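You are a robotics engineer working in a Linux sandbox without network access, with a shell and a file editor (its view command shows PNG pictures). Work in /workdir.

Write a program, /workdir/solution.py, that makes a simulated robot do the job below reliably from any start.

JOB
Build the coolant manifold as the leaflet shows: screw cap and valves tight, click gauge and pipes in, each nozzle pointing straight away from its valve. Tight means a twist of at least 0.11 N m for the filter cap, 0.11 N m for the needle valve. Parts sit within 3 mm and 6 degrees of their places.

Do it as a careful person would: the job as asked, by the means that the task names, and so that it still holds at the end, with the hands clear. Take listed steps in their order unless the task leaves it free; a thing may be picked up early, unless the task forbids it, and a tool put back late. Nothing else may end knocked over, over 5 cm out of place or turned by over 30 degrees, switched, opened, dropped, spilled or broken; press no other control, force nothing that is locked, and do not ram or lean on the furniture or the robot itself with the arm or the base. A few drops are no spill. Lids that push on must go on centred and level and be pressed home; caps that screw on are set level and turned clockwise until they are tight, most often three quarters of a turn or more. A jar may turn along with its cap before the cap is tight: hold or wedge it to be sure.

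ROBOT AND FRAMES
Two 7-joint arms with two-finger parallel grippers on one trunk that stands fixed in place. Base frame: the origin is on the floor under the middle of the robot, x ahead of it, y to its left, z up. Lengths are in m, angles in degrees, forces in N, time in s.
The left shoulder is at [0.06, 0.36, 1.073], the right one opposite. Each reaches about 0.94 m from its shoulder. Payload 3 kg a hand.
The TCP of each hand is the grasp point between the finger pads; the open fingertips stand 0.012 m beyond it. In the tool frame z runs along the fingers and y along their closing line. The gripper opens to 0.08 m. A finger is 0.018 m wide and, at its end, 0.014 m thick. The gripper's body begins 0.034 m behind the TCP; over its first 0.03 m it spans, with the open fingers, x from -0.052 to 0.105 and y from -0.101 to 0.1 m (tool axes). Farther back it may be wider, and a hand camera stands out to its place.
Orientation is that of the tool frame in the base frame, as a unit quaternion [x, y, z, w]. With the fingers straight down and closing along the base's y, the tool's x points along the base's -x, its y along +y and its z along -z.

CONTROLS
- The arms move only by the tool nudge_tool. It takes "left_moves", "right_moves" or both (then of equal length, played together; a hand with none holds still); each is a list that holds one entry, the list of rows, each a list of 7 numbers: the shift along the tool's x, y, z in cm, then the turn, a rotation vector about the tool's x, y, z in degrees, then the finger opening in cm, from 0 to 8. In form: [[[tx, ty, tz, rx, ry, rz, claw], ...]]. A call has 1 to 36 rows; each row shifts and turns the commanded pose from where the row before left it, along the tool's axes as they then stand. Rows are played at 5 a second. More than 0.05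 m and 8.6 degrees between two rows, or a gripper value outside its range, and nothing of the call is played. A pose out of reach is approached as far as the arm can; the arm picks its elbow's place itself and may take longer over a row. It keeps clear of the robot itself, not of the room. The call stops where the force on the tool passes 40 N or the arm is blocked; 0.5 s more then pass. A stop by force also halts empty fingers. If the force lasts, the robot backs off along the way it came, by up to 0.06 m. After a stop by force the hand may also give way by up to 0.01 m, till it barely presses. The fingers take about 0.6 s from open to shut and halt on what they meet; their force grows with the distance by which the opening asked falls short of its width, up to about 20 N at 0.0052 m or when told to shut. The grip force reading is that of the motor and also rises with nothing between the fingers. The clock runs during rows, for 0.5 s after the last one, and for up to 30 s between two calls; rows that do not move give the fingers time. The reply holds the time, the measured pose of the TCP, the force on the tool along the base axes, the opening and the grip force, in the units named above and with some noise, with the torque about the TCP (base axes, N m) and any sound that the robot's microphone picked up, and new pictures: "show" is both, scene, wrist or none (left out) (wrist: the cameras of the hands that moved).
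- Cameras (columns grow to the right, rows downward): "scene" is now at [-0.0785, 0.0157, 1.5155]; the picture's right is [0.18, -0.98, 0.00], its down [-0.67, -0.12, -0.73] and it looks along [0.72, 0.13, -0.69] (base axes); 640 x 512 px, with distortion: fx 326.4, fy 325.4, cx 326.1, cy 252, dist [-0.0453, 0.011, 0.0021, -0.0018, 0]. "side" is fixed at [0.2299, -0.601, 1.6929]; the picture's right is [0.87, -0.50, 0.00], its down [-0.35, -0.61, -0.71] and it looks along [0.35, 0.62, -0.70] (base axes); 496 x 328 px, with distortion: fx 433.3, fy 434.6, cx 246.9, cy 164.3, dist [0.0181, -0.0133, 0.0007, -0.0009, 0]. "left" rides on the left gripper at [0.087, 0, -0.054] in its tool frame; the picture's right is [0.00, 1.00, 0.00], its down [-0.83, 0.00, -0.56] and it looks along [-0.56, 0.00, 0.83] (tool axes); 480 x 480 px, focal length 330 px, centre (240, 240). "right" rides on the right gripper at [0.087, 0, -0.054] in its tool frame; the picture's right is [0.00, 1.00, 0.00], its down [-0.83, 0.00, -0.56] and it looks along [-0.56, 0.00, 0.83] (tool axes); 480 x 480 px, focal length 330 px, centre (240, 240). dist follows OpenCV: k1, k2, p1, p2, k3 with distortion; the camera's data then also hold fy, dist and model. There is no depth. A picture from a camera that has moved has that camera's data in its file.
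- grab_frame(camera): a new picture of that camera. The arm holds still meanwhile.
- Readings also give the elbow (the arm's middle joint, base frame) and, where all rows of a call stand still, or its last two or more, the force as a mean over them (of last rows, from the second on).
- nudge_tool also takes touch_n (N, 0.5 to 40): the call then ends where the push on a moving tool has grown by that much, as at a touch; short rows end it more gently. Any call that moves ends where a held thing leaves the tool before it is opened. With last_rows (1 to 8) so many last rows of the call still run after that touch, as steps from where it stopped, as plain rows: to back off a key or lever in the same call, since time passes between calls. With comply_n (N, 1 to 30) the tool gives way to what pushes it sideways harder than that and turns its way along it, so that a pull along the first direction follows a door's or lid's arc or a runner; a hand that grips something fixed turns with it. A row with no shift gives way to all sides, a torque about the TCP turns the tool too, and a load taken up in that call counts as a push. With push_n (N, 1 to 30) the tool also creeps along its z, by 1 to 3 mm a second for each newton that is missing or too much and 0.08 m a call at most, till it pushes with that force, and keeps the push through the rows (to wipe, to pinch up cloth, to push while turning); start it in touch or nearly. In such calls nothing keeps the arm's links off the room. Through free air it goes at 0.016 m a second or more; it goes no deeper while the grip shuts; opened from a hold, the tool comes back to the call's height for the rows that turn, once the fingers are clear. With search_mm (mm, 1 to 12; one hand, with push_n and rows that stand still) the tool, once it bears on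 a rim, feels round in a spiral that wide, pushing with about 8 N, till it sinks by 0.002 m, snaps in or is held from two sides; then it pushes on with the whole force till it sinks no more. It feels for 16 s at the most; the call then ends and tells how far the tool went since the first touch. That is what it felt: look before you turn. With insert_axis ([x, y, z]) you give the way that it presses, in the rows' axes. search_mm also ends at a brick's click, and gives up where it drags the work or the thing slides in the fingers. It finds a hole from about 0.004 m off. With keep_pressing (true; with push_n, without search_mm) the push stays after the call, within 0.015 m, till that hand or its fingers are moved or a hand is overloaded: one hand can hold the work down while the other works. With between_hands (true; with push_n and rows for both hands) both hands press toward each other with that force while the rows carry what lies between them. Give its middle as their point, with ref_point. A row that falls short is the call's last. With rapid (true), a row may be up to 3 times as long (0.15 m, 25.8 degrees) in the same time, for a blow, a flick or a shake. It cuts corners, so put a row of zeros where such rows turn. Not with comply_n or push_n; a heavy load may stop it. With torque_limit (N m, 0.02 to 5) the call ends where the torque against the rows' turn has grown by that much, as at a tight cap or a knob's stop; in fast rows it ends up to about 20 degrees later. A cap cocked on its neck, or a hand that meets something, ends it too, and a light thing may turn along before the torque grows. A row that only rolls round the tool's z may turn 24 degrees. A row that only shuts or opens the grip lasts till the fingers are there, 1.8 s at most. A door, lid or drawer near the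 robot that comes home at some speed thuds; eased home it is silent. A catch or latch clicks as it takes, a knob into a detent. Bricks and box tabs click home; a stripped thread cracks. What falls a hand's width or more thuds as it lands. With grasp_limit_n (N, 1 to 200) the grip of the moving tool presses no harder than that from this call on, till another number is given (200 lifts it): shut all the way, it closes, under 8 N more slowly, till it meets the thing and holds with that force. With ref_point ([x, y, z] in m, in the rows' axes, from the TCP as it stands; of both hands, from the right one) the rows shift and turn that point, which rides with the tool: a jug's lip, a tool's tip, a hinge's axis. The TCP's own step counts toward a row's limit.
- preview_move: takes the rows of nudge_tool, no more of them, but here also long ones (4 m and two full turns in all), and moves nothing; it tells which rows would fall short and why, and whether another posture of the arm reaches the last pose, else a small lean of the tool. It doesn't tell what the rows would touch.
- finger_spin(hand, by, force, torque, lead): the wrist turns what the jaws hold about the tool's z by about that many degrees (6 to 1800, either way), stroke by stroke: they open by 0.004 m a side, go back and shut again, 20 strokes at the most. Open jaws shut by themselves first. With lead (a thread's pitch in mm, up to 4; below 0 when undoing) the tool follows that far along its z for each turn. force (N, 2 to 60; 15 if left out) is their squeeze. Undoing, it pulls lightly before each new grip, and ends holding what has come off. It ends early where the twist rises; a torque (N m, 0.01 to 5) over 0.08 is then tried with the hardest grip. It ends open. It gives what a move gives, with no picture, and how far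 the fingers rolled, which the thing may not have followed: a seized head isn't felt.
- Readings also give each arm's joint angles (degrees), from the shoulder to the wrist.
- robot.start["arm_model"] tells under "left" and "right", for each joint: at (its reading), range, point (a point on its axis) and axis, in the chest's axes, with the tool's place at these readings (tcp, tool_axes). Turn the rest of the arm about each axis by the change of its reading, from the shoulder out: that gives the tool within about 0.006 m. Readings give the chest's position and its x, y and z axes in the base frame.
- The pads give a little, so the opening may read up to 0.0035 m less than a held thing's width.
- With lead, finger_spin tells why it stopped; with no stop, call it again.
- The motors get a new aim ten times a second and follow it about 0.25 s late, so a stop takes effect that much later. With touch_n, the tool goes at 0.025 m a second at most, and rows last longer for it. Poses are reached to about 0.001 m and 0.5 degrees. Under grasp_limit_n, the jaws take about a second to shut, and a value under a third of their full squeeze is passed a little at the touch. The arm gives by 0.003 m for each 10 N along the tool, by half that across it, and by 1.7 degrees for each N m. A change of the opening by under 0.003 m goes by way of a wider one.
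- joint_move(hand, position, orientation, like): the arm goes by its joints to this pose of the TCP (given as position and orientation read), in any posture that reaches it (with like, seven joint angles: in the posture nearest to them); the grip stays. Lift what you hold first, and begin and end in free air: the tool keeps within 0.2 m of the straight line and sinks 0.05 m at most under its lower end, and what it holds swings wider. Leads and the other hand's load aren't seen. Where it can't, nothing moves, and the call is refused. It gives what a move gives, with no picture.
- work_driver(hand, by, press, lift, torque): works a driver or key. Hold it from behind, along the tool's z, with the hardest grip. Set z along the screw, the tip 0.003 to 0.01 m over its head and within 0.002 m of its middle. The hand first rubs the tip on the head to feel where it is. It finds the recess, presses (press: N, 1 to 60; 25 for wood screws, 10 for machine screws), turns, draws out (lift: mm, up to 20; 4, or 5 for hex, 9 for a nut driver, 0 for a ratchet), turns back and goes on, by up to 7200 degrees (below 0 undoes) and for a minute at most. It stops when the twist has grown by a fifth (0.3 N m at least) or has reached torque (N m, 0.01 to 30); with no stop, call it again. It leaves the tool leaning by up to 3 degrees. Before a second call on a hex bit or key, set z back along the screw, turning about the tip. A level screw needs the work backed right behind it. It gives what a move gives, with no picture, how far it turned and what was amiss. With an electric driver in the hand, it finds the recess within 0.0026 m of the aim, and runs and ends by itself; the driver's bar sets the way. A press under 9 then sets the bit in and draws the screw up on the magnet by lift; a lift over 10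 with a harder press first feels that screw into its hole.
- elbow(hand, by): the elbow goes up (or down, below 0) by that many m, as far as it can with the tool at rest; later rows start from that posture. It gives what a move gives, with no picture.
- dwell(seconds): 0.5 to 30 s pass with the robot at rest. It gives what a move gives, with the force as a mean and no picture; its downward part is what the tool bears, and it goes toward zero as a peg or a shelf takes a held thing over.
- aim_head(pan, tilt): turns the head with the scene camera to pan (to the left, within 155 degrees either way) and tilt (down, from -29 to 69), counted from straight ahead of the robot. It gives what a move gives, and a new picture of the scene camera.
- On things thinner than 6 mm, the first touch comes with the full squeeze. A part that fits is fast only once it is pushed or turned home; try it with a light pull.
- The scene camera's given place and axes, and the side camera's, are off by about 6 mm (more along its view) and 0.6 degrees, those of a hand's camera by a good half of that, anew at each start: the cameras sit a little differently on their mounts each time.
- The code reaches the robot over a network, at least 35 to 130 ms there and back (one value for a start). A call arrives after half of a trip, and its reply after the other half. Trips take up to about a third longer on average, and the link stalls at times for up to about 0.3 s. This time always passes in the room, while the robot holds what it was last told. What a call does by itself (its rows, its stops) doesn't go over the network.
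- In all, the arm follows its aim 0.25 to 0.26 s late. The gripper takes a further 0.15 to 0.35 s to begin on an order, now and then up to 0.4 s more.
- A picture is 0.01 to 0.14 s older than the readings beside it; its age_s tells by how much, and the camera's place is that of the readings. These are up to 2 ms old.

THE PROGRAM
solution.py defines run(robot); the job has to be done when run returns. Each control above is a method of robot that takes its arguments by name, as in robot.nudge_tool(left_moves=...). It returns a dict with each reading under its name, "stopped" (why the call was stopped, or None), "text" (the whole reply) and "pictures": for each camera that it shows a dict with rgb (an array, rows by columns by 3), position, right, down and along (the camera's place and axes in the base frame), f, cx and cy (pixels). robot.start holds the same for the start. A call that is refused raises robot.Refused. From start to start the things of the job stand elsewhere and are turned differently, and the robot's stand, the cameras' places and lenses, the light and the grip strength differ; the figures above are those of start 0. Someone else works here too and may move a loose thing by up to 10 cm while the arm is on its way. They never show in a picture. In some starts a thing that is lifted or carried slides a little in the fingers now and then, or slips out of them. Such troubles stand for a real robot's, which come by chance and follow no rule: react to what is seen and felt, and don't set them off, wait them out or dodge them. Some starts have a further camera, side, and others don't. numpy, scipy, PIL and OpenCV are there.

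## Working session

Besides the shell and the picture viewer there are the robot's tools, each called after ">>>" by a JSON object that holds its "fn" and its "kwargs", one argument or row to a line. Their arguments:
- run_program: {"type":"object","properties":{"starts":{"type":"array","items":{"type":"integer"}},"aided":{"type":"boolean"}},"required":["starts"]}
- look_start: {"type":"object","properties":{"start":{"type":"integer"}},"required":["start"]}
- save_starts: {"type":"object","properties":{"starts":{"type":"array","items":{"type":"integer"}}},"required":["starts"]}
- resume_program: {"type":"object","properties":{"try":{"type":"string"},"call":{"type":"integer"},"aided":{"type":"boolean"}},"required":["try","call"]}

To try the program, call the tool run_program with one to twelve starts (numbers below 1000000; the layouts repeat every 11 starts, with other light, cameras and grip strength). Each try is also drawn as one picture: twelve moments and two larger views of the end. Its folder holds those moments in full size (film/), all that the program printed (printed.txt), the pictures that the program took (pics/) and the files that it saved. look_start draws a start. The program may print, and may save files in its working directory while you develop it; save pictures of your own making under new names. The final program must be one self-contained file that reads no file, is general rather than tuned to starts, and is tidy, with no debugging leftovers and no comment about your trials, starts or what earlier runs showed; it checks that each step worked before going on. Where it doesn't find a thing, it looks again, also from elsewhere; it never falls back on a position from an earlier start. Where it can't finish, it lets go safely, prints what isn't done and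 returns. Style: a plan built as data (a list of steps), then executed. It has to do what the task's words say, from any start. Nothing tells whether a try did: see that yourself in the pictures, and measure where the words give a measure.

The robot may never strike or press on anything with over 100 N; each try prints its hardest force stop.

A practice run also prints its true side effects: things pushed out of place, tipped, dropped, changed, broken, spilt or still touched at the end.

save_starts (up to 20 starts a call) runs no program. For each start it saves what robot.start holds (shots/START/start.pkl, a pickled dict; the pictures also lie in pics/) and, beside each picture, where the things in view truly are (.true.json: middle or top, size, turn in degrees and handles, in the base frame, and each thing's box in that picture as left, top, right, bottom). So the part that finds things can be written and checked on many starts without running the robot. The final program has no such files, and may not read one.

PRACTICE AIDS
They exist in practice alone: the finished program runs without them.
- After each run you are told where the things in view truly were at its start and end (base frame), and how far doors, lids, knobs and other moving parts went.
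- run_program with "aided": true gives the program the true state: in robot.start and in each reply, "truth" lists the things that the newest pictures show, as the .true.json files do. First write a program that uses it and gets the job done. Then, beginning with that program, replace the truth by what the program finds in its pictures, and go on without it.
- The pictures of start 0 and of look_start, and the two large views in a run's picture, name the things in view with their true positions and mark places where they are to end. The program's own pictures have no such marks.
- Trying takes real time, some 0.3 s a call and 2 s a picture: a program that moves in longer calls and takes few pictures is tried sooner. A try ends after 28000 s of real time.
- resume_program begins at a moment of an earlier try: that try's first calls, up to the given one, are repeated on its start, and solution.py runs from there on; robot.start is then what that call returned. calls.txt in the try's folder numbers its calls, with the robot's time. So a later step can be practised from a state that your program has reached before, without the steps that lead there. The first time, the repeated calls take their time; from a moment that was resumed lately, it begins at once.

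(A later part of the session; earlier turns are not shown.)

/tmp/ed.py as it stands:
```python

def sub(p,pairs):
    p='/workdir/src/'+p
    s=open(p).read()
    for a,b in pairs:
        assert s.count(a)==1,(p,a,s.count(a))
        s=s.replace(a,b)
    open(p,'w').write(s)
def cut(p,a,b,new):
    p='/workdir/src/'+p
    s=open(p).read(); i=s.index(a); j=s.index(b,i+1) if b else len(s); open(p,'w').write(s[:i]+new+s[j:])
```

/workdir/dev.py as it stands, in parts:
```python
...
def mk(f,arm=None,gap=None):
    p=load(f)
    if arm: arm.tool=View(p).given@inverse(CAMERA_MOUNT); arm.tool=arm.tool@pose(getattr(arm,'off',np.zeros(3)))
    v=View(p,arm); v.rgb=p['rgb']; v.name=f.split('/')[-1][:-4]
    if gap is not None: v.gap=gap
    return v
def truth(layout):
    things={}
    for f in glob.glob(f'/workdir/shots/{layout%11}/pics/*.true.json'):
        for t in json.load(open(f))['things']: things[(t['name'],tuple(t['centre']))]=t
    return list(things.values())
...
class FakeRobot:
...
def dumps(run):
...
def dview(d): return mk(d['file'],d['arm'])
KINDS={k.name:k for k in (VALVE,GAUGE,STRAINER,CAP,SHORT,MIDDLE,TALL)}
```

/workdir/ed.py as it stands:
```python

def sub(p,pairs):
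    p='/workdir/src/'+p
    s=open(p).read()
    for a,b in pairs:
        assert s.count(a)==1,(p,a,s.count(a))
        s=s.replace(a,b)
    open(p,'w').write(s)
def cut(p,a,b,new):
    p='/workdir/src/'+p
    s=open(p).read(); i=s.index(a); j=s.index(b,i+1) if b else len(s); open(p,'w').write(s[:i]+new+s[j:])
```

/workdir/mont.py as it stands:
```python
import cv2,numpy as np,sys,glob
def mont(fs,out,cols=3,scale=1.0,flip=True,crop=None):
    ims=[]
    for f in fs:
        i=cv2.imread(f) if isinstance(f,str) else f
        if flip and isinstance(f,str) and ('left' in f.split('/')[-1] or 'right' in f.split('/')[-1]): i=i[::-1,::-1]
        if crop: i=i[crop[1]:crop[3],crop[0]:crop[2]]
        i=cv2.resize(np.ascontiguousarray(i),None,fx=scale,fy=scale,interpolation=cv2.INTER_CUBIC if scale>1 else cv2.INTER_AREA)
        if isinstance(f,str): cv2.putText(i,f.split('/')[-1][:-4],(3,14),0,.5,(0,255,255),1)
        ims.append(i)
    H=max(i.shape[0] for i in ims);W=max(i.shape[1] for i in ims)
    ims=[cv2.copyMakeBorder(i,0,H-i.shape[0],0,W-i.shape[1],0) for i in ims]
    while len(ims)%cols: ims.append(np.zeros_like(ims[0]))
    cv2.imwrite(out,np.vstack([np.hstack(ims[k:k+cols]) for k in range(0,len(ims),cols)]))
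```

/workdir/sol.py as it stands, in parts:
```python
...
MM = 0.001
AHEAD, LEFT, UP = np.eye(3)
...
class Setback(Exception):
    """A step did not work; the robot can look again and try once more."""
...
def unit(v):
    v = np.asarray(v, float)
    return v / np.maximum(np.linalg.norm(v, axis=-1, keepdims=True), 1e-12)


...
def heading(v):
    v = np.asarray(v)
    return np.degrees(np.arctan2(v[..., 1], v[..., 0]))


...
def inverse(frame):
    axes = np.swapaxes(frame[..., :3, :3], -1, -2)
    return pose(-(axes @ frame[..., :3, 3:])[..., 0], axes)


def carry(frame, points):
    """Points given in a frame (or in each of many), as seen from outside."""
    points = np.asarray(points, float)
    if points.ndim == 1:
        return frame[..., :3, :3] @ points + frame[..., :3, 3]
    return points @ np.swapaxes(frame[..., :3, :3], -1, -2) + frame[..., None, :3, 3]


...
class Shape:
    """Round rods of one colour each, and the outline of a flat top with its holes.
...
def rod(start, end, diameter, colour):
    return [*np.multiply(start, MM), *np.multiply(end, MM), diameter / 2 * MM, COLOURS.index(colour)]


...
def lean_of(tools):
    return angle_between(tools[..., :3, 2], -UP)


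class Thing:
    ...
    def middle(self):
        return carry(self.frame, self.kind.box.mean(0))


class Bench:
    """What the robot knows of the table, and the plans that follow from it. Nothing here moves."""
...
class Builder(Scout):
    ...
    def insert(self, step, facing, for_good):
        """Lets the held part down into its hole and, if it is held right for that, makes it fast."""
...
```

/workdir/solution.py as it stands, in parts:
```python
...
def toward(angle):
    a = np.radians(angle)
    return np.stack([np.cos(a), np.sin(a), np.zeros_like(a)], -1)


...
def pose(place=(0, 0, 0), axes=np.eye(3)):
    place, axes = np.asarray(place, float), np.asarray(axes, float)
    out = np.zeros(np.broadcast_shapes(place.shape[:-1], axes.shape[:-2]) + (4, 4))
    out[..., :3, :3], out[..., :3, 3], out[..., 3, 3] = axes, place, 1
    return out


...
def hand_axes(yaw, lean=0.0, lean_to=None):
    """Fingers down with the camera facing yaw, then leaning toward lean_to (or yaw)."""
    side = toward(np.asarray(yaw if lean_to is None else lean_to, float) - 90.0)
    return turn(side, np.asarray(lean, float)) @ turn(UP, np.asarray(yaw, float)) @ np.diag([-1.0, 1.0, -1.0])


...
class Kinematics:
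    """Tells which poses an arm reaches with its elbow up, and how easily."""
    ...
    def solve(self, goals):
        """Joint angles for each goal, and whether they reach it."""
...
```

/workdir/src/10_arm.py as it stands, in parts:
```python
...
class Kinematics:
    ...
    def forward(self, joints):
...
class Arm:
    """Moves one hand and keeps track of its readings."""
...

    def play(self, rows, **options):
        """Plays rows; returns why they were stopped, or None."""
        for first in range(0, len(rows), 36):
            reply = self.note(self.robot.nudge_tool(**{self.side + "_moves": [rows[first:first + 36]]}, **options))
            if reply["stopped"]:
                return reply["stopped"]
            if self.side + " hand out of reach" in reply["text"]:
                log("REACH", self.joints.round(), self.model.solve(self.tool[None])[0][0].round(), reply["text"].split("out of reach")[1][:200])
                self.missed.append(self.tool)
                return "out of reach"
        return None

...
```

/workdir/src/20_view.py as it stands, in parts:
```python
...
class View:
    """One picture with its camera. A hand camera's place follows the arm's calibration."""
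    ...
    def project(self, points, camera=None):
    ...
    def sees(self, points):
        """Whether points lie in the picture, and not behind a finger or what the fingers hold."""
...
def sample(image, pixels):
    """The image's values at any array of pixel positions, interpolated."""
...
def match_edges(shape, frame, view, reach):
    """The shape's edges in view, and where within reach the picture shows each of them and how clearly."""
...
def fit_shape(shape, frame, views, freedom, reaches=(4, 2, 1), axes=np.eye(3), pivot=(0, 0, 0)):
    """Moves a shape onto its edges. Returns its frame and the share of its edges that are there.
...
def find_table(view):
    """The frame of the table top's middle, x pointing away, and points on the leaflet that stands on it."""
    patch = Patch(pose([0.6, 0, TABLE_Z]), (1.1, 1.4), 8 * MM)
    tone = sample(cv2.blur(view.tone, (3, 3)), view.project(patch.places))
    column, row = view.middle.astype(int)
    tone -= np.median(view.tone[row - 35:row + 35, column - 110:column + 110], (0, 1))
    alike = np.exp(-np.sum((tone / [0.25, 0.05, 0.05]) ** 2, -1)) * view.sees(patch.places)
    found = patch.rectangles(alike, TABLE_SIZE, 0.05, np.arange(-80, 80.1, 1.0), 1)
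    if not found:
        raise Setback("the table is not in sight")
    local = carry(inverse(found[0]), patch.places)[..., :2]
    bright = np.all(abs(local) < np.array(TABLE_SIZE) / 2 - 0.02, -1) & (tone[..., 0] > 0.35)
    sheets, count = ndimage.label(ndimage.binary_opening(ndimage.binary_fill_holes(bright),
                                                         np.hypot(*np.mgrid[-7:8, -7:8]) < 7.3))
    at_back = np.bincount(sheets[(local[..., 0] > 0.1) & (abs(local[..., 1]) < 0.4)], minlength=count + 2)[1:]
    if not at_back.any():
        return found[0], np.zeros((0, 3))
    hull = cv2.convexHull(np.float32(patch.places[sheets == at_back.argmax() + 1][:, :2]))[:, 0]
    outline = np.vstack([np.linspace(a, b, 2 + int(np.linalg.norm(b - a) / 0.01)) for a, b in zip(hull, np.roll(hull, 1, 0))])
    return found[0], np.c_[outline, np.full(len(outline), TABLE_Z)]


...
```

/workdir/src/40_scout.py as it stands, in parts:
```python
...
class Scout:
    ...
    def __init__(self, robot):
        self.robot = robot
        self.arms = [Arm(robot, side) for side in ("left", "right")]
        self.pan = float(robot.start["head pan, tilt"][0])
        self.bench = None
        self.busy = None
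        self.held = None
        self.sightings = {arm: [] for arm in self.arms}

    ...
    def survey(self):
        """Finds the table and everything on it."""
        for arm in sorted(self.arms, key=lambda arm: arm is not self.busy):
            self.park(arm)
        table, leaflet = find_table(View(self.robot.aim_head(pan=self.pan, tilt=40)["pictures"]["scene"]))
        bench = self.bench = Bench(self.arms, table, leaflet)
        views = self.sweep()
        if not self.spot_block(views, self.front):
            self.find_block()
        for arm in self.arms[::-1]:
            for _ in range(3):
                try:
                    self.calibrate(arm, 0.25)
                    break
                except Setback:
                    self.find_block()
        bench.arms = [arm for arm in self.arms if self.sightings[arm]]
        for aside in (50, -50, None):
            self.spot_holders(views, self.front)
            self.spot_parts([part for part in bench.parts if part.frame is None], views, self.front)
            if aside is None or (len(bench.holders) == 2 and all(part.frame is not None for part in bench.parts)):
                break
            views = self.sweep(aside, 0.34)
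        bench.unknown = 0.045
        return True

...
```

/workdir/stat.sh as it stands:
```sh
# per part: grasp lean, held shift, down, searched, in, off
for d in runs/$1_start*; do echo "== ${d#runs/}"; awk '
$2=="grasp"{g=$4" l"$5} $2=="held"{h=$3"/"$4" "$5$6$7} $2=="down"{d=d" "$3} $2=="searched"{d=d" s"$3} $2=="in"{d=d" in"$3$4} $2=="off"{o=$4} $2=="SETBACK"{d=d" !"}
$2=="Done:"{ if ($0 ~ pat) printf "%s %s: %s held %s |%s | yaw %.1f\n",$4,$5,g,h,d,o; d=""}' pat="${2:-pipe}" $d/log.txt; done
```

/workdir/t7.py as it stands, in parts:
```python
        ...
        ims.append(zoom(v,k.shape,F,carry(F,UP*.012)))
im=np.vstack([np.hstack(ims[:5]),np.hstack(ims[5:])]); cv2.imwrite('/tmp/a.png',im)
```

```bash
cd /workdir; grep -v "go joints\|go swing" runs/015_start25/log.txt | awk '/Done: click the short/{f=1} f' | head -70; ls runs/015_start25; python3 - <<'E'
import sys; sys.path.insert(0,'/workdir')
from dev import *
for L in range(11):
    print(L,[ (t['name'][:9],np.round(t['centre'][:2],2).tolist(),round(t['yaw'])) for t in truth(L) if 'pipe' in t['name'] or 'block' in t['name']][:6])
E
```

```text
1399 Done: click the short pipe in
1402 go right [792.0 -227.6 949.1 y-62.7 t168.0] [949]
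1407 middle nozzle pipe 0.481 [785.0 -189.7 746.3 y-5.1 t0.2] [785.3 -190.4 746.3 y-5.1 t0.2]
1408 go right [789.2 -189.7 882.3 y174.9 t180.0] [882]
1412 middle nozzle pipe 0.662 [785.0 -189.5 746.2 y-4.8 t0.3] [785.0 -189.7 746.3 y-5.1 t0.2]
1412 grasp 0.00134 right 0 True 0.0072
1414 feel None [-0.3, -0.5, 0.3]
1422 closed 0.723 0.0076 35.4 [0.4, -0.1, 0.0] 0.032
1424 go right [629.5 88.2 880.7 y-47.3 t179.9] [913, 913, 880]
1427 SETBACK the right arm stopped: stopped in row 8 (right hand): the held thing left the tool; the commanded pose is now the measured one
1430 go right [716.3 -146.4 966.6 y-162.0 t180.0] [966]
1433 go right [794.0 -185.9 966.6 y-72.0 t180.0] [966]
1438 block 0.775 [681.1 105.1 740.0 y-137.3 t0.0] [681.4 105.8 740.0 y-137.3 t0.0]
1439 middle nozzle pipe 0.631 [751.2 -301.0 746.6 y-84.4 t90.0] [753.3 -136.7 867.2 y23.3 t0.2]
1440 go right [720.5 59.1 985.3 y-23.6 t168.0] [985]
1443 elbow [17.0, 43.0, 22.0, 73.0, -17.0, 54.0, -117.0] 1.09e+03
1444 ELBOW [31.0, 41.0, 2.0, 74.0, 0.0, 53.0, -125.0] None 1.09e+03
1446 block 0.741 [681.2 105.5 740.0 y-137.3 t0.0] [681.1 105.1 740.0 y-137.3 t0.0]
1449 go right [820.6 -346.1 901.1 y-56.9 t180.0] [901]
1455 middle nozzle pipe 0.544 [752.2 -299.7 746.6 y-86.7 t90.0] [751.2 -301.0 746.6 y-84.4 t90.0]
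1455 go right [760.9 -299.2 800.4 y-176.7 t170.0] [800]
1459 elbow [24.0, 58.0, -28.0, 75.0, 26.0, 65.0, -11.0] 1.1e+03
1460 ELBOW [21.0, 56.0, -22.0, 75.0, 21.0, 63.0, -8.0] None 1.11e+03
1461 middle nozzle pipe 0.641 [752.0 -300.2 750.0 y-86.1 t93.3] [752.2 -299.7 746.6 y-86.7 t90.0]
1461 grasp 5.53 right 10 False 0.0072
1465 feel None [1.1, 0.9, 0.9]
1468 closed 0.745 0.0067 36.1 [0.2, -0.3, -0.0] 0.000116
1471 set down [778.0 -359.4 746.6 y77.9 t90.0]
1471 go right [770.1 -358.0 775.1 y-12.1 t173.3] [792, 792, 792, 775]
1482 held 0.673 0.745 [0.0, -0.1, -0.8] 0
1487 feel stopped in row 10 (r [-0.3, 0.5, 0.1]
1494 go right [765.2 -332.7 901.1 y-12.1 t180.0] [901]
1499 middle nozzle pipe 0.547 [778.3 -360.0 746.6 y77.5 t90.0] [778.0 -359.4 746.6 y77.9 t90.0]
1499 go right [710.3 -344.9 800.4 y167.5 t170.0] [800]
1504 elbow [24.0, 40.0, -22.0, 110.0, 27.0, 24.0, -3.0] 1.14e+03
1505 ELBOW [18.0, 39.0, -16.0, 110.0, 18.0, 23.0, 3.0] None 1.14e+03
1507 middle nozzle pipe 0.612 [778.3 -359.4 751.3 y78.9 t94.4] [778.3 -360.0 746.6 y77.5 t90.0]
1507 grasp 4.53 right 10 False 0.0072
1511 feel None [0.7, -0.4, 0.4]
1515 closed 0.479 0.0065 35.6 [1.1, -0.2, 0.2] 0.00742
1517 set down [788.7 -318.5 746.6 y122.9 t90.0]
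1517 go right [729.4 -355.9 775.8 y-146.7 t173.2] [775]
1523 held 0.458 0.479 [-0.0, -0.0, 0.3] 0
1528 feel stopped in row 8 (ri [-0.2, 0.2, 0.3]
1534 go right [751.3 -352.8 901.1 y-57.1 t180.0] [901]
1540 middle nozzle pipe 0.68 [787.1 -319.0 746.6 y125.1 t90.0] [788.7 -318.5 746.6 y122.9 t90.0]
1540 go right [730.0 -359.0 800.4 y-144.9 t170.0] [800]
1545 middle nozzle pipe 0.66 [787.1 -320.8 750.7 y123.8 t93.9] [787.1 -319.0 746.6 y125.1 t90.0]
1545 grasp 4.54 right 10 False 0.0072
1549 feel None [-0.5, 0.0, 0.1]
1555 closed 0.458 0.0065 36.4 [0.7, -0.1, -0.0] 0.0017
1557 set down [788.7 -318.5 746.6 y122.9 t90.0]
1558 go right [729.4 -356.0 776.9 y-146.7 t172.9] [776]
1561 held 0.424 0.458 [0.0, -0.0, 0.2] 0
1567 feel stopped in row 9 (ri [0.1, 0.1, -0.3]
1573 go right [751.3 -352.8 901.1 y-57.1 t180.0] [901]
1578 middle nozzle pipe 0.681 [788.2 -318.4 746.6 y124.9 t90.0] [788.7 -318.5 746.6 y122.9 t90.0]
1578 go right [731.0 -358.3 800.4 y-145.1 t170.0] [800]
1583 middle nozzle pipe 0.643 [788.2 -320.0 749.9 y123.6 t93.6] [788.2 -318.4 746.6 y124.9 t90.0]
1583 grasp 4.54 right 10 False 0.0072
1586 feel None [0.1, 0.2, -0.1]
1593 closed 0.501 0.0065 35.4 [0.1, -0.2, -0.0] 0.00212
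1596 set down [788.7 -318.5 746.6 y122.9 t90.0]
1596 go right [729.5 -355.8 776.0 y-146.7 t172.3] [776]
1599 held 0.454 0.501 [0.0, -0.0, 0.1] 0
1605 feel stopped in row 8 (ri [0.1, 0.2, -0.2]
1611 go right [751.3 -352.8 901.1 y-57.1 t180.0] [901]
1616 middle nozzle pipe 0.677 [788.0 -316.7 746.6 y125.1 t90.0] [788.7 -318.5 746.6 y122.9 t90.0]
1616 go right [731.0 -356.8 800.4 y-144.9 t170.0] [800]
1620 middle nozzle pipe 0.652 [788.0 -318.2 749.9 y123.9 t93.4] [788.0 -316.7 746.6 y125.1 t90.0]
calls.txt
dump.pkl
film
film.png
log.txt
pics
printed.txt
solution.py
0 [('manifold ', [0.81, 0.05], -175), ('short noz', [0.83, -0.16], 90), ('middle no', [0.84, -0.2], 116), ('tall nozz', [0.82, -0.1], 101)]
1 [('manifold ', [0.71, 0.16], 162), ('short noz', [0.9, -0.09], 60), ('middle no', [0.88, -0.13], 85), ('tall nozz', [0.92, -0.04], 70)]
2 [('manifold ', [0.83, 0.11], 176), ('short noz', [0.84, -0.05], 116), ('middle no', [0.87, -0.08], 142), ('tall nozz', [0.81, 0.0], 126), ('pipe hold', [0.82, -0.06], -54)]
3 [('manifold ', [0.8, 0.18], 31), ('short noz', [0.82, -0.15], 60), ('middle no', [0.81, -0.19], 85), ('tall nozz', [0.84, -0.09], 70)]
4 [('manifold ', [0.73, 0.07], 4), ('short noz', [0.83, -0.18], 56), ('middle no', [0.82, -0.22], 81), ('tall nozz', [0.86, -0.12], 66), ('pipe hold', [0.81, -0.16], -114)]
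5 [('manifold ', [0.57, -0.49], -138), ('short noz', [0.44, -0.7], 48), ('middle no', [0.41, -0.74], 73), ('tall nozz', [0.47, -0.65], 58), ('pipe hold', [0.42, -0.68], -122)]
6 [('manifold ', [0.82, 0.23], -3), ('short noz', [0.9, -0.02], 93), ('middle no', [0.91, -0.06], 118), ('tall nozz', [0.88, 0.04], 103), ('pipe hold', [0.87, -0.02], -77)]
7 [('manifold ', [0.89, 0.13], 103), ('short noz', [0.8, -0.19], 43), ('middle no', [0.77, -0.23], 68), ('tall nozz', [0.84, -0.15], 53)]
8 [('manifold ', [0.74, 0.11], -99), ('short noz', [0.78, -0.19], 41), ('middle no', [0.76, -0.23], 67), ('tall nozz', [0.82, -0.15], 52), ('pipe hold', [0.77, -0.17], -128)]
9 [('manifold ', [0.72, 0.01], 178), ('short noz', [0.79, -0.15], 57), ('middle no', [0.78, -0.19], 82), ('tall nozz', [0.82, -0.1], 67)]
10 [('manifold ', [0.81, 0.13], 89), ('short noz', [0.78, -0.14], 87), ('middle no', [0.79, -0.19], 112), ('tall nozz', [0.78, -0.08], 97), ('pipe hold', [0.76, -0.14], -83)]
```

```bash
cd /workdir; for d in runs/01[0-5]_start*; do [ -f $d/log.txt ] || continue; grep -v "go joints\|go swing\|ELBOW\|elbow" $d/log.txt | awk -v D=${d#runs/} '
/Done:/{last=$0} / grasp /{g=$0} /left the tool/{print D, "| after:", substr(last,11,30), "|", $8,$9,$10,$11; n=12} n>0 && /(needle valve|pressure gauge|gauze strainer|filter cap|nozzle pipe) [0-9]/{print "      ", $0; n=0}'; done; tail -3 runs/01[45]_start*/printed.txt | cut -c1-150 | grep -v "^$" | head -80
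```

```text
010_start6 | after:  screw the first valve in | in row 15 (left
        619 needle valve 0.6158 [792.4 172.9 746.8 y-91.6 t82.0] [692.2 107.8 831.0 y85.3 t0.5]
015_start22 | after:  click the gauge in | in row 7 (right
       1376 short nozzle pipe 0.496 [678.9 -432.6 746.6 y-142.7 t90.0] [672.8 -425.0 1087.9 y46.0 t70.0]
015_start24 | after:  put the strainer into the nec | in row 9 (right
        533 filter cap 0.842 [647.1 -205.8 740.0 y0.0 t0.0] [645.2 -113.8 859.5 y-0.1 t0.2]
015_start24 | after:  screw the second valve in | in row 15 (left
       1088 needle valve 0.573 [628.3 332.2 747.2 y168.4 t82.0] [620.5 240.2 839.4 y1.2 t0.1]
015_start25 | after:  click the short pipe in | in row 8 (right
       1439 middle nozzle pipe 0.631 [751.2 -301.0 746.6 y-84.4 t90.0] [753.3 -136.7 867.2 y23.3 t0.2]
015_start25 | after:  click the short pipe in | in row 1 (right
       1694 middle nozzle pipe 0.602 [789.3 -324.1 746.6 y123.9 t90.0] [787.6 -320.4 809.3 y124.8 t93.3]
015_start28 | after:  click the gauge in | in row 8 (righttail: option used in invalid context -- 3
```

```bash
cd /workdir; sh stat.sh 015 "pipe|gauge"; sh stat.sh 014 "pipe"
```

```text
== 015_start22
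the gauge: left l20 held 0.774/0.747 [0.0,-0.0,-0.1] | 29 s18 in18snap | yaw -0.0
the short: right l50 held 0.63/0.649 [0.0,0.0,-0.0] | 29.7 s25.9 in25.9 ! 25.3 s21.1 in21.1 ! ! 16.8 s10.3 in10.3snap | yaw -57.4
the middle: right l0 held 0.728/0.727 [0.0,-0.1,0.3] | 29 s8.84 in8.84snap | yaw -2.2
the tall: right l10 held 0.705/0.725 [0.0,-0.0,0.1] | 10.4 in9.3snap | yaw -1.4
== 015_start24
the gauge: left l0 held 0.698/0.757 [0.1,0.0,-0.0] | 19 in17.9snap | yaw -0.0
the short: right l35 held 0.642/0.618 [-0.0,-0.0,0.1] | 29 s9.38 in9.38snap | yaw 2.6
the middle: right l25 held 0.684/0.666 [0.0,-0.0,-0.1] | 9.72 in9.72snap | yaw 0.0
the tall: right l15 held 0.698/0.682 [0.0,-0.0,-0.1] | 9.39 in9.39snap | yaw -0.1
== 015_start25
the gauge: left l0 held 0.756/0.777 [-0.0,0.0,0.0] | 28.6 s17.5 in17.5 19 in18.2snap | yaw 0.0
the short: right l20 held 0.621/0.653 [0.0,-0.0,-1.3] | 28.7 s11.2 in8.62snap | yaw 1.1
== 015_start26
the gauge: left l0 held 0.793/0.835 [0.0,-0.0,0.0] | 19.2 in18.4snap | yaw 0.0
the short: right l20 held 0.605/0.665 [0.0,0.1,-0.2] | 27.6 in9.19snap | yaw 1.9
the middle: right l5 held 0.709/0.748 [-0.0,0.0,0.3] | 28 in9.3snap | yaw 0.5
the tall: right l25 held 0.703/0.701 [0.0,0.1,-0.4] | 8.93 in8.93snap | yaw -0.8
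== 015_start27
== 015_start28
the gauge: left l10 held 0.698/0.805 [0.0,0.0,-4.1] | 28.1 in17.7snap | yaw 1.0
== 015_start29
== 015_start32
the gauge: left l0 held 0.75/0.792 [0.0,0.0,0.0] | 29 s18.1 in18.1snap | yaw -1.0
the short: right l20 held 0.647/0.689 [0.0,0.0,-0.0] | 25.4 in8.98snap | yaw 1.5
the middle: right l0 held 0.782/0.729 [0.0,-0.0,0.1] | 29.2 s27.4 in27.4 ! 28.3 s26.6 in26.6 ! 27.1 s26.1 in26.1 ! 26.9 s25.8 in25.8 ! 27.8 s23.9 in23.9 ! 31.5 s11.4 in11.4snap | yaw 0.0
the tall: right l0 held 0.761/0.778 [0.0,0.0,-0.1] | 9.9 in8.99snap | yaw 1.1
== 014_start11
== 014_start13
== 014_start14
== 014_start15
the short: right l25 held 0.66/0.664 [0.1,0.1,-0.2] | 25.3 in9.12snap | yaw 1.7
the middle: right l5 held 0.771/0.765 [-0.1,-0.0,0.1] | 9.23 in9.23snap | yaw -0.3
== 014_start16
== 014_start17
== 014_start18
== 014_start19
the short: right l10 held 0.506/0.57 [0.2,-0.2,-0.3] | 27.9 in9.11snap | yaw 1.9
the middle: right l0 held 0.758/0.759 [-0.0,0.0,0.0] | 27.8 in9.44snap | yaw -0.3
the tall: right l0 held 0.776/0.77 [0.9,-0.0,-0.4] | 9.21 in9.21snap | yaw 0.7
== 014_start20
the short: right l25 held 0.677/0.677 [0.1,0.1,-0.2] | 28.7 s8.82 in8.82snap | yaw 1.0
the middle: right l0 held 0.767/0.749 [-0.1,-0.0,0.4] | 28.1 in9.1snap | yaw -0.5
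the tall: right l10 held 0.784/0.73 [0.5,-0.0,-0.4] | 27.8 in8.95snap | yaw -0.5
== 014_start21
the short: right l5 held 0.705/0.652 [0.2,-0.1,-0.3] | 29.2 s9.35 in9.35snap | yaw -2.1
```

```bash
cd /workdir; cat mont.py; cat > t8.py <<'E'
import sys; sys.path.insert(0,'/workdir')
from dev import *
ims=[]
for run in ['014_start15','014_start19','014_start20','014_start21','015_start22','015_start24','015_start25','015_start26','015_start32']:
    seen=set()
    for d in dumps('runs/'+run):
        k=KINDS[d['kind']]
        if d['tag']!='held' or not k.bent or d['kind'] in seen: continue
        F=d['tool']@d['frame']
        if F[2,3]>.80 or F[2,2]<.9: continue
        seen.add(d['kind'])
        v=dview(d); T=v.tool
        axes = np.column_stack([unit(np.cross(T[:3, 1], UP)), T[:3, 1], UP])
        stub=Shape(k.shape.rods[:2])
        f1,q1=fit_shape(stub,F,[v],[3,3,0,0,0,0],(3,2,1,.7),axes)
        print(run,d['kind'][:6],'lean %d'%lean_of(T),'cam', 'nozzle' if d['frame'][0,0]>0 else 'valve ',((f1-F)[:3,3]@axes/MM).round(1),round(q1,2))
        p=v.project(carry(F,np.array([0,0,.012]))).astype(int)
        im=cv2.resize(np.ascontiguousarray(v.rgb[max(0,p[1]-35):p[1]+35,p[0]-28:p[0]+28,::-1]),None,fx=4,fy=4,interpolation=cv2.INTER_CUBIC)
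        im=np.clip((im/255.)**.7*255,0,255).astype(np.uint8)
        P,px,n,c=match_edges(stub,F,v,1*MM)
        for a in v.project(carry(F,P)): cv2.circle(im,tuple(np.int32((a-[p[0]-28,max(0,p[1]-35)]+.5)*4)),1,(0,255,0),-1)
        im=np.ascontiguousarray(im[::-1,::-1]); cv2.putText(im,run[-2:]+d['kind'][:3],(2,14),0,.5,(0,0,255),1); ims.append(cv2.resize(im,(224,280)))
while len(ims)%7: ims.append(ims[0]*0)
cv2.imwrite('/tmp/a.png',np.vstack([np.hstack(ims[i:i+7]) for i in range(0,len(ims),7)]))
E
python3 t8.py
```

```text
import cv2,numpy as np,sys,glob
def mont(fs,out,cols=3,scale=1.0,flip=True,crop=None):
    ims=[]
    for f in fs:
        i=cv2.imread(f) if isinstance(f,str) else f
        if flip and isinstance(f,str) and ('left' in f.split('/')[-1] or 'right' in f.split('/')[-1]): i=i[::-1,::-1]
        if crop: i=i[crop[1]:crop[3],crop[0]:crop[2]]
        i=cv2.resize(np.ascontiguousarray(i),None,fx=scale,fy=scale,interpolation=cv2.INTER_CUBIC if scale>1 else cv2.INTER_AREA)
        if isinstance(f,str): cv2.putText(i,f.split('/')[-1][:-4],(3,14),0,.5,(0,255,255),1)
        ims.append(i)
    H=max(i.shape[0] for i in ims);W=max(i.shape[1] for i in ims)
    ims=[cv2.copyMakeBorder(i,0,H-i.shape[0],0,W-i.shape[1],0) for i in ims]
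    while len(ims)%cols: ims.append(np.zeros_like(ims[0]))
    cv2.imwrite(out,np.vstack([np.hstack(ims[k:k+cols]) for k in range(0,len(ims),cols)]))
014_start15 short  lean 25 cam valve  [-0.2  0.8  0. ] 0.52
014_start15 middle lean 4 cam valve  [-0.1 -0.  -0. ] 0.46
014_start15 tall n lean 24 cam valve  [-0.   0.2 -0. ] 0.44
014_start19 short  lean 9 cam nozzle [ 0.1 -1.1  0. ] 0.35
014_start19 middle lean 0 cam valve  [0.  0.4 0. ] 0.46
014_start19 tall n lean 0 cam valve  [ 1.3  0.5 -0. ] 0.41
014_start20 short  lean 25 cam valve  [0.2 0.2 0. ] 0.53
014_start20 middle lean 0 cam valve  [ 0.1 -0.5 -0. ] 0.42
014_start20 tall n lean 10 cam valve  [-0.  -0.7  0. ] 0.46
014_start21 short  lean 4 cam valve  [ 0.1 -0.4  0. ] 0.49
015_start22 short  lean 19 cam valve  [-1.4 -0.1  0. ] 0.55
015_start22 middle lean 0 cam valve  [ 0.1 -0.   0. ] 0.5
015_start22 tall n lean 10 cam valve  [ 0.5  0.5 -0. ] 0.39
015_start24 short  lean 34 cam valve  [0.2 1.1 0. ] 0.54
015_start24 middle lean 25 cam valve  [0.3 0.1 0. ] 0.55
015_start24 tall n lean 14 cam valve  [-0.1 -0.2  0. ] 0.43
015_start25 short  lean 20 cam valve  [-1.8  0.3 -0. ] 0.57
015_start26 short  lean 19 cam valve  [ 0.1  1.  -0. ] 0.54
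015_start26 middle lean 4 cam valve  [-0. -0. -0.] 0.5
015_start26 tall n lean 24 cam valve  [0.2 0.3 0. ] 0.5
015_start32 short  lean 20 cam valve  [0.3 0.3 0. ] 0.58
015_start32 middle lean 0 cam valve  [-0.2 -0.6 -0. ] 0.51
015_start32 tall n lean 0 cam valve  [-0.1 -0.2 -0. ] 0.46
```

View /tmp/a.png

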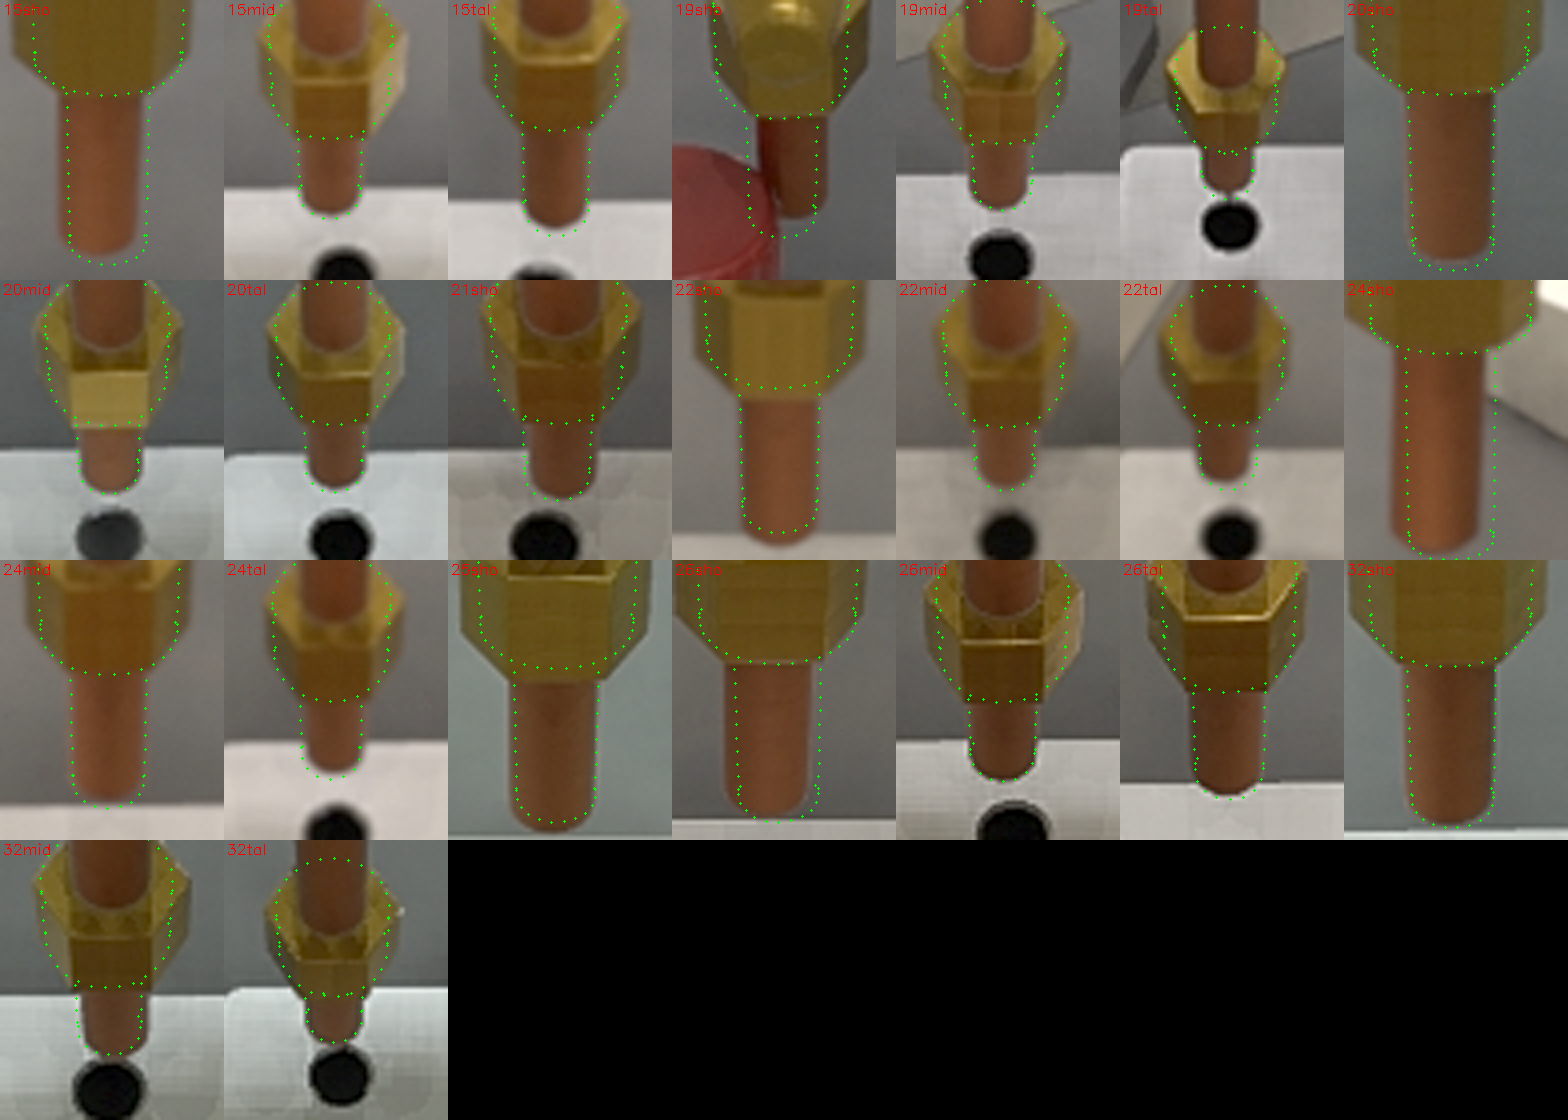

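```bash
cd /workdir; grep -v "go joints\|go swing" runs/015_start32/log.txt | awk '/Done: click the short/{f=1} f' | head -42 | cut -c1-170; grep -n "" runs/015_start32/calls.txt | tail -130 | head -30 | cut -c1-200
```

```text
1333 Done: click the short pipe in
1336 go right [779.2 -156.7 950.7 y103.3 t180.0] [950]
1342 middle nozzle pipe 0.645 [764.6 -196.3 746.3 y23.0 t0.3] [764.7 -196.7 746.3 y22.8 t0.3]
1342 go right [768.7 -195.0 882.3 y-157.0 t180.0] [882]
1347 middle nozzle pipe 0.75 [764.7 -196.4 746.5 y22.7 t0.2] [764.6 -196.3 746.3 y23.0 t0.3]
1347 grasp 6.63e-05 right 0 True 0.0072
1349 feel None [0.9, 0.3, -0.3]
1358 closed 0.729 0.0072 40.6 [0.4, 0.0, 0.0] 0.00302
1362 go right [624.9 33.5 880.9 y-178.4 t179.9] [992, 992, 880]
1372 held 0.699 0.729 [0.0, -0.0, 0.2] 0
1373 block 0.585 [606.3 -17.2 740.0 y91.6 t0.0] [605.8 -17.0 740.0 y91.6 t0.0]
1379 feel stopped in row 7 (ri [0.1, 0.5, -0.6]
1379 down 29.2
1409 press None [0.61, -0.06, 7.43] 
1409 searched 27.4 : [0.0, -0.0005, -0.0015] ches
1409 in 27.4 
1411 held 0.702 0.729 [-0.0, 0.2, 0.0] 0
1411 foot [-1.4517, -0.0533, 2.608]
1414 SETBACK the middle nozzle pipe doesn't go into its hole
1416 go right [576.3 -9.2 990.7 y-179.6 t168.0] [893, 990]
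1421 held 0.703 0.729 [0.0, 0.3, -1.9] 1.21e-06
1422 block 0.763 [605.5 -17.0 740.0 y91.6 t0.0] [606.3 -17.2 740.0 y91.6 t0.0]
1422 go right [624.2 33.3 880.2 y-178.4 t178.9] [900, 880]
1427 held 0.722 0.729 [-0.0, 0.0, -0.8] 0
1428 block 0.611 [606.0 -16.9 740.0 y91.7 t0.0] [605.5 -17.0 740.0 y91.6 t0.0]
1439 feel stopped in row 8 (ri [-0.1, -0.3, 0.3]
1439 down 28.3
1444 press None [0.08, -0.72, 6.45] 
1471 press None [0.56, -0.25, 7.41] 
1471 searched 26.6 : [0.0009, -0.0018, -0.0016] c
1471 in 26.6 
1473 held 0.693 0.729 [-0.0, 0.0, -2.3] 0
1473 foot [-3.1852, -0.2369, 5.6373]
1476 SETBACK the middle nozzle pipe doesn't go into its hole
1477 go right [576.1 -8.9 990.7 y-179.6 t168.0] [890, 990]
1482 held 0.68 0.729 [-0.0, -0.1, -1.3] 8.54e-07
1483 block 0.764 [605.7 -16.9 740.0 y91.6 t0.0] [606.0 -16.9 740.0 y91.7 t0.0]
1483 go right [623.9 33.5 878.2 y-178.4 t176.8] [898, 878]
1489 held 0.706 0.729 [-0.0, -0.1, -1.8] 0
1489 block 0.612 [606.1 -17.1 740.0 y91.7 t0.0] [605.7 -16.9 740.0 y91.6 t0.0]
1495 feel stopped in row 9 (ri [0.6, -0.1, 0.7]
1495 down 27.1
284:284 1014.0 s nudge_tool
285:285 1014.1 s grab_frame
286:286 1015.5 s nudge_tool
287:287 1018.7 s nudge_tool
288:288 1019.9 s nudge_tool
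289:289 1021.1 s nudge_tool
290:290 1022.7 s nudge_tool
291:291 1022.8 s grab_frame
292:292 1025.1 s nudge_tool
293:293 1030.0 s nudge_tool
294:294 1030.1 s grab_frame
295:295 1032.4 s nudge_tool
296:296 1034.9 s nudge_tool
297:297 1038.5 s nudge_tool
298:298 1040.3 s nudge_tool
299:299 1042.1 s nudge_tool
300:300 1044.0 s nudge_tool
301:301 1044.1 s grab_frame
302:302 1050.2 s nudge_tool
303:303 1050.3 s grab_frame
304:304 1054.6 s nudge_tool
305:305 1054.8 s grab_frame
306:306 1058.0 s nudge_tool
307:307 1059.2 s nudge_tool
308:308 1060.4 s nudge_tool
309:309 1061.6 s nudge_tool
310:310 1062.7 s nudge_tool
311:311 1063.9 s nudge_tool
312:312 1065.1 s nudge_tool
313:313 1066.5 s nudge_tool
```

```bash
cd /workdir; ls runs/015_start27/pics | head; cat runs/015_start27/log.txt | head -8; cat runs/015_start27/printed.txt | head -3; f=$(ls runs/015_start27/pics/*scene.png | head -2); python3 -c "
from mont import mont; import sys,glob
mont(sorted(glob.glob('runs/015_start27/pics/*scene.png'))[:2]+sorted(glob.glob('runs/014_start16/pics/*scene.png'))[1:2],'/tmp/a.png',3,0.8)"
```

```text
000_left.json
000_left.png
000_right.json
000_right.png
000_scene.json
000_scene.png
000_side.json
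000_side.png
004_scene.json
004_scene.png
   2 go swing [-15.0, -28.0, -1.0, 139.0, -0.0, 69.0, -45.0] None 3.2
   5 go swing [-91.0, -28.0, -3.0, 139.0, -2.0, 69.0, -44.0] None 6
  14 SETBACK the table is not in sight
  17 go swing [-15.0, -28.0, -1.0, 139.0, -0.0, 69.0, -44.0] None 11.4
  18 go swing [-91.0, -28.0, -3.0, 140.0, -2.0, 69.0, -44.0] None 12.3
  25 SETBACK the table is not in sight
  28 go swing [-15.0, -28.0, -1.0, 139.0, -0.0, 69.0, -44.0] None 17.3
  28 go swing [-91.0, -28.0, -3.0, 140.0, -2.0, 69.0, -44.0] None 18.2
  setback: the table is not in sight
  setback: the table is not in sight
  setback: the table is not in sight
```

View /tmp/a.png

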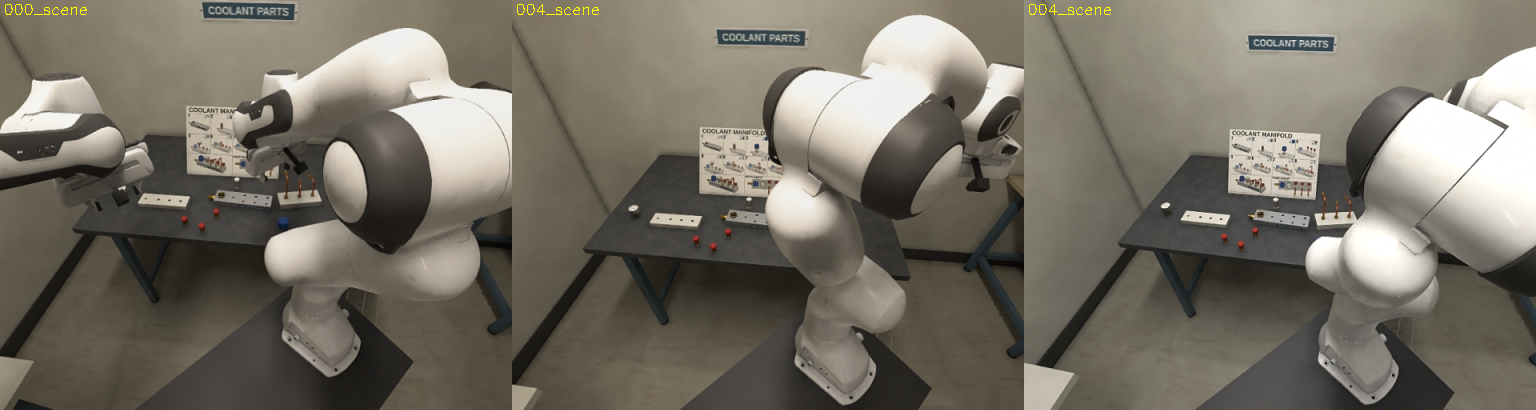

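```bash
cd /workdir; grep -n -A8 "def park" runs/014_start16/solution.py; python3 - <<'E'
import sys; sys.path.insert(0,'/workdir')
from dev import *
for L in (0,5,16):
    rb=FakeRobot(L); pan=rb.start['head pan, tilt'][0]
    for side,s in (('left',1),('right',-1)):
        k=Kinematics(rb.start,side); out=[]
        for r in (.4,.5,.55,.6):
            b=pan+55*s; g=pose((k.shoulder+r*toward(b))*[1,1,0]+1.12*UP,hand_axes(b-45*s))
            out.append(k.solve(g[None])[0][0].round().astype(int).tolist())
        print(L,pan,side,out)
print(k.points.round(3), rb.start['left_position'],rb.start['right_position'])
E
ls runs/015_start27/pics | grep -c side; python3 -c "
from mont import mont
mont(['shots/5/pics/000_side.png','shots/0/pics/000_side.png'],'/tmp/a.png',2,1)" 2>&1 | tail -1
```

```text
1219:    def park(self, arm):
1220-        side = 1 if arm.side == "left" else -1
1221-        bearing = self.pan + 55 * side
1222-        goal = pose((arm.model.shoulder + 0.40 * toward(bearing)) * [1, 1, 0] + 1.12 * UP, hand_axes(bearing - 45 * side))
1223-        if arm is self.busy:
1224-            self.go(arm, goal)
1225-        else:
1226-            arm.move(raised(arm.tool, 1.1), goal)
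1227-        self.busy = None
0 10.4 left [[-65, -28, 0, 139, 0, 69, -45], [-65, -10, 0, 123, 0, 67, -45], [-65, -1, 0, 113, 0, 68, -45], [-65, 7, 0, 102, 0, 71, -45]]
0 10.4 right [[-45, -28, 0, 139, 0, 69, -45], [-45, -10, 0, 123, 0, 67, -45], [-45, -1, 0, 113, 0, 68, -45], [-45, 7, 0, 102, 0, 71, -45]]
5 -33.5 left [[-22, -28, 0, 139, 0, 69, -45], [-22, -10, 0, 123, 0, 67, -45], [-22, -1, 0, 113, 0, 68, -45], [-22, 7, 0, 102, 0, 71, -45]]
5 -33.5 right [[-89, -28, 0, 139, 0, 69, -45], [-89, -10, 0, 123, 0, 67, -45], [-89, -1, 0, 113, 0, 68, -45], [-89, 7, 0, 102, 0, 71, -45]]
16 -36.5 left [[-18, -28, 0, 139, 0, 69, -45], [-18, -10, 0, 123, 0, 67, -45], [-18, -1, 0, 113, 0, 68, -45], [-18, 7, 0, 102, 0, 71, -45]]
16 -36.5 right [[-91, -28, 0, 139, 0, 69, -45], [-91, -10, 0, 123, 0, 67, -45], [-91, -1, 0, 113, 0, 69, -45], [-91, 7, 0, 102, 0, 71, -45]]
[[ 0.06  -0.36   1.073]
 [ 0.06  -0.36   1.073]
 [-0.079 -0.276  1.344]
 [-0.016 -0.307  1.386]
 [ 0.294 -0.475  1.213]
 [ 0.294 -0.475  1.213]
 [ 0.371 -0.518  1.106]] [0.479, -0.0758, 1.0273] [0.3709, -0.5177, 1.0057]
2
```

```bash
cd /workdir; cp ed.py /tmp/ed.py; python3 - <<'E'
exec(open('/tmp/ed.py').read())
sub('20_view.py',[('''    tone = sample(cv2.blur(view.tone, (3, 3)), view.project(patch.places))
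    column, row = view.middle.astype(int)
    tone -= np.median(view.tone[row - 35:row + 35, column - 110:column + 110], (0, 1))
    alike = np.exp(-np.sum((tone / [0.25, 0.05, 0.05]) ** 2, -1)) * view.sees(patch.places)
''','''    pixels, seen = view.project(patch.places), view.sees(patch.places)
    tone = sample(cv2.blur(view.tone, (3, 3)), pixels)
    ahead = seen & np.all(abs(pixels - view.middle) < (130, 35), -1)
    if not ahead.any():
        raise Setback("the table is hidden")
    tone -= np.median(tone[ahead], 0)
    alike = np.exp(-np.sum((tone / [0.25, 0.05, 0.05]) ** 2, -1)) * seen
'''),('''0.02, -1) & (tone[..., 0] > 0.35)''','''0.02, -1) & (tone[..., 0] > 0.35) & seen''')])
sub('10_arm.py',[('''    def play(self, rows''','''    def shape(self):
        """The arm's links, thick enough to cover them in a picture."""
        joints = self.model.forward(self.joints[None])[1][0]
        points = np.array([joints[0] - 0.33 * UP, *joints[[0, 2, 3, 4, 6]], self.tool[:3, 3]]) / MM
        return Shape([rod(start, end, 190, "white") for start, end in zip(points, points[1:])])

    def play(self, rows''')])
sub('40_scout.py',[('0.40 * toward(bearing)','0.60 * toward(bearing)'),
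('''        table, leaflet = find_table(View(self.robot.aim_head(pan=self.pan, tilt=40)["pictures"]["scene"]))
        bench = self.bench = Bench(self.arms, table, leaflet)
''','''        scene = View(self.robot.aim_head(pan=self.pan, tilt=next(self.tilts))["pictures"]["scene"])
        scene.load = self.arms[0].shape() + self.arms[1].shape()
        bench = self.bench = Bench(self.arms, *find_table(scene))
'''),('''        self.bench = None
''','''        self.tilts = itertools.cycle((40, 44, 36))
        self.bench = None
''')])
E
sh build.sh; cat > t8.py <<'E'
import sys; sys.path.insert(0,'/workdir')
from dev import *
for run in sorted(glob.glob('runs/015_start*'))+['runs/014_start16','runs/014_start11','runs/014_start13','runs/014_start20','runs/014_start19']:
    L=int(run.split('start')[1]); rb=FakeRobot(L if L<20 else L%11)
    f=sorted(glob.glob(run+'/pics/*scene.png'))[1]; v=mk(f)
    if L==27:
        arms=[Arm(rb,k) for k in('left','right')]
        for a,j in zip(arms,([-15.0, -28.0, -1.0, 139.0, -0.0, 69.0, -45.0],[-91.0, -28.0, -3.0, 139.0, -2.0, 69.0, -44.0])):
            a.joints=np.array(j); a.tool=a.model.forward(a.joints[None])[0][0]
        v.load=arms[0].shape()+arms[1].shape()
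    t=time.time()
    try:
        T,leaf=find_table(v); print(run,T[:2,3].round(3),heading(T[:3,0]).round(),len(leaf),carry(inverse(T),leaf).min(0).round(2)[:2],carry(inverse(T),leaf).max(0).round(2)[:2],round(time.time()-t,1))
    except Exception as e: print(run,e)
E
python3 t8.py
```

```text
runs/015_start22 [0.884 0.136] 0.0 152 [ 0.14 -0.18] [0.33 0.28] 3.1
runs/015_start24 [0.892 0.12 ] 0.0 147 [ 0.12 -0.22] [0.33 0.23] 3.6
runs/015_start25 [0.884 0.104] 0.0 154 [ 0.1  -0.28] [0.33 0.17] 2.9
runs/015_start26 [0.9   0.128] -1.0 162 [ 0.07 -0.13] [0.33 0.35] 3.3
runs/015_start27 [ 0.692 -0.576] -45.0 82 [0.18 0.16] [0.33 0.34] 3.3
runs/015_start28 [0.892 0.168] 1.0 155 [ 0.11 -0.17] [0.33 0.29] 3.0
runs/015_start29 [0.948 0.112] 0.0 151 [ 0.12 -0.27] [0.33 0.18] 3.0
runs/015_start32 [0.884 0.112] 0.0 164 [ 0.06 -0.34] [0.33 0.12] 2.8
runs/014_start16 [ 0.692 -0.592] -44.0 181 [ 0.02 -0.17] [0.33 0.32] 2.9
runs/014_start11 [0.9  0.12] 0.0 152 [ 0.14 -0.17] [0.33 0.29] 2.6
runs/014_start13 [0.892 0.112] 0.0 154 [ 0.13 -0.22] [0.33 0.25] 2.9
runs/014_start20 [0.884 0.12 ] 0.0 168 [ 0.06 -0.24] [0.33 0.22] 3.4
runs/014_start19 [0.892 0.128] 0.0 162 [ 0.04 -0.14] [0.33 0.31] 3.2
```

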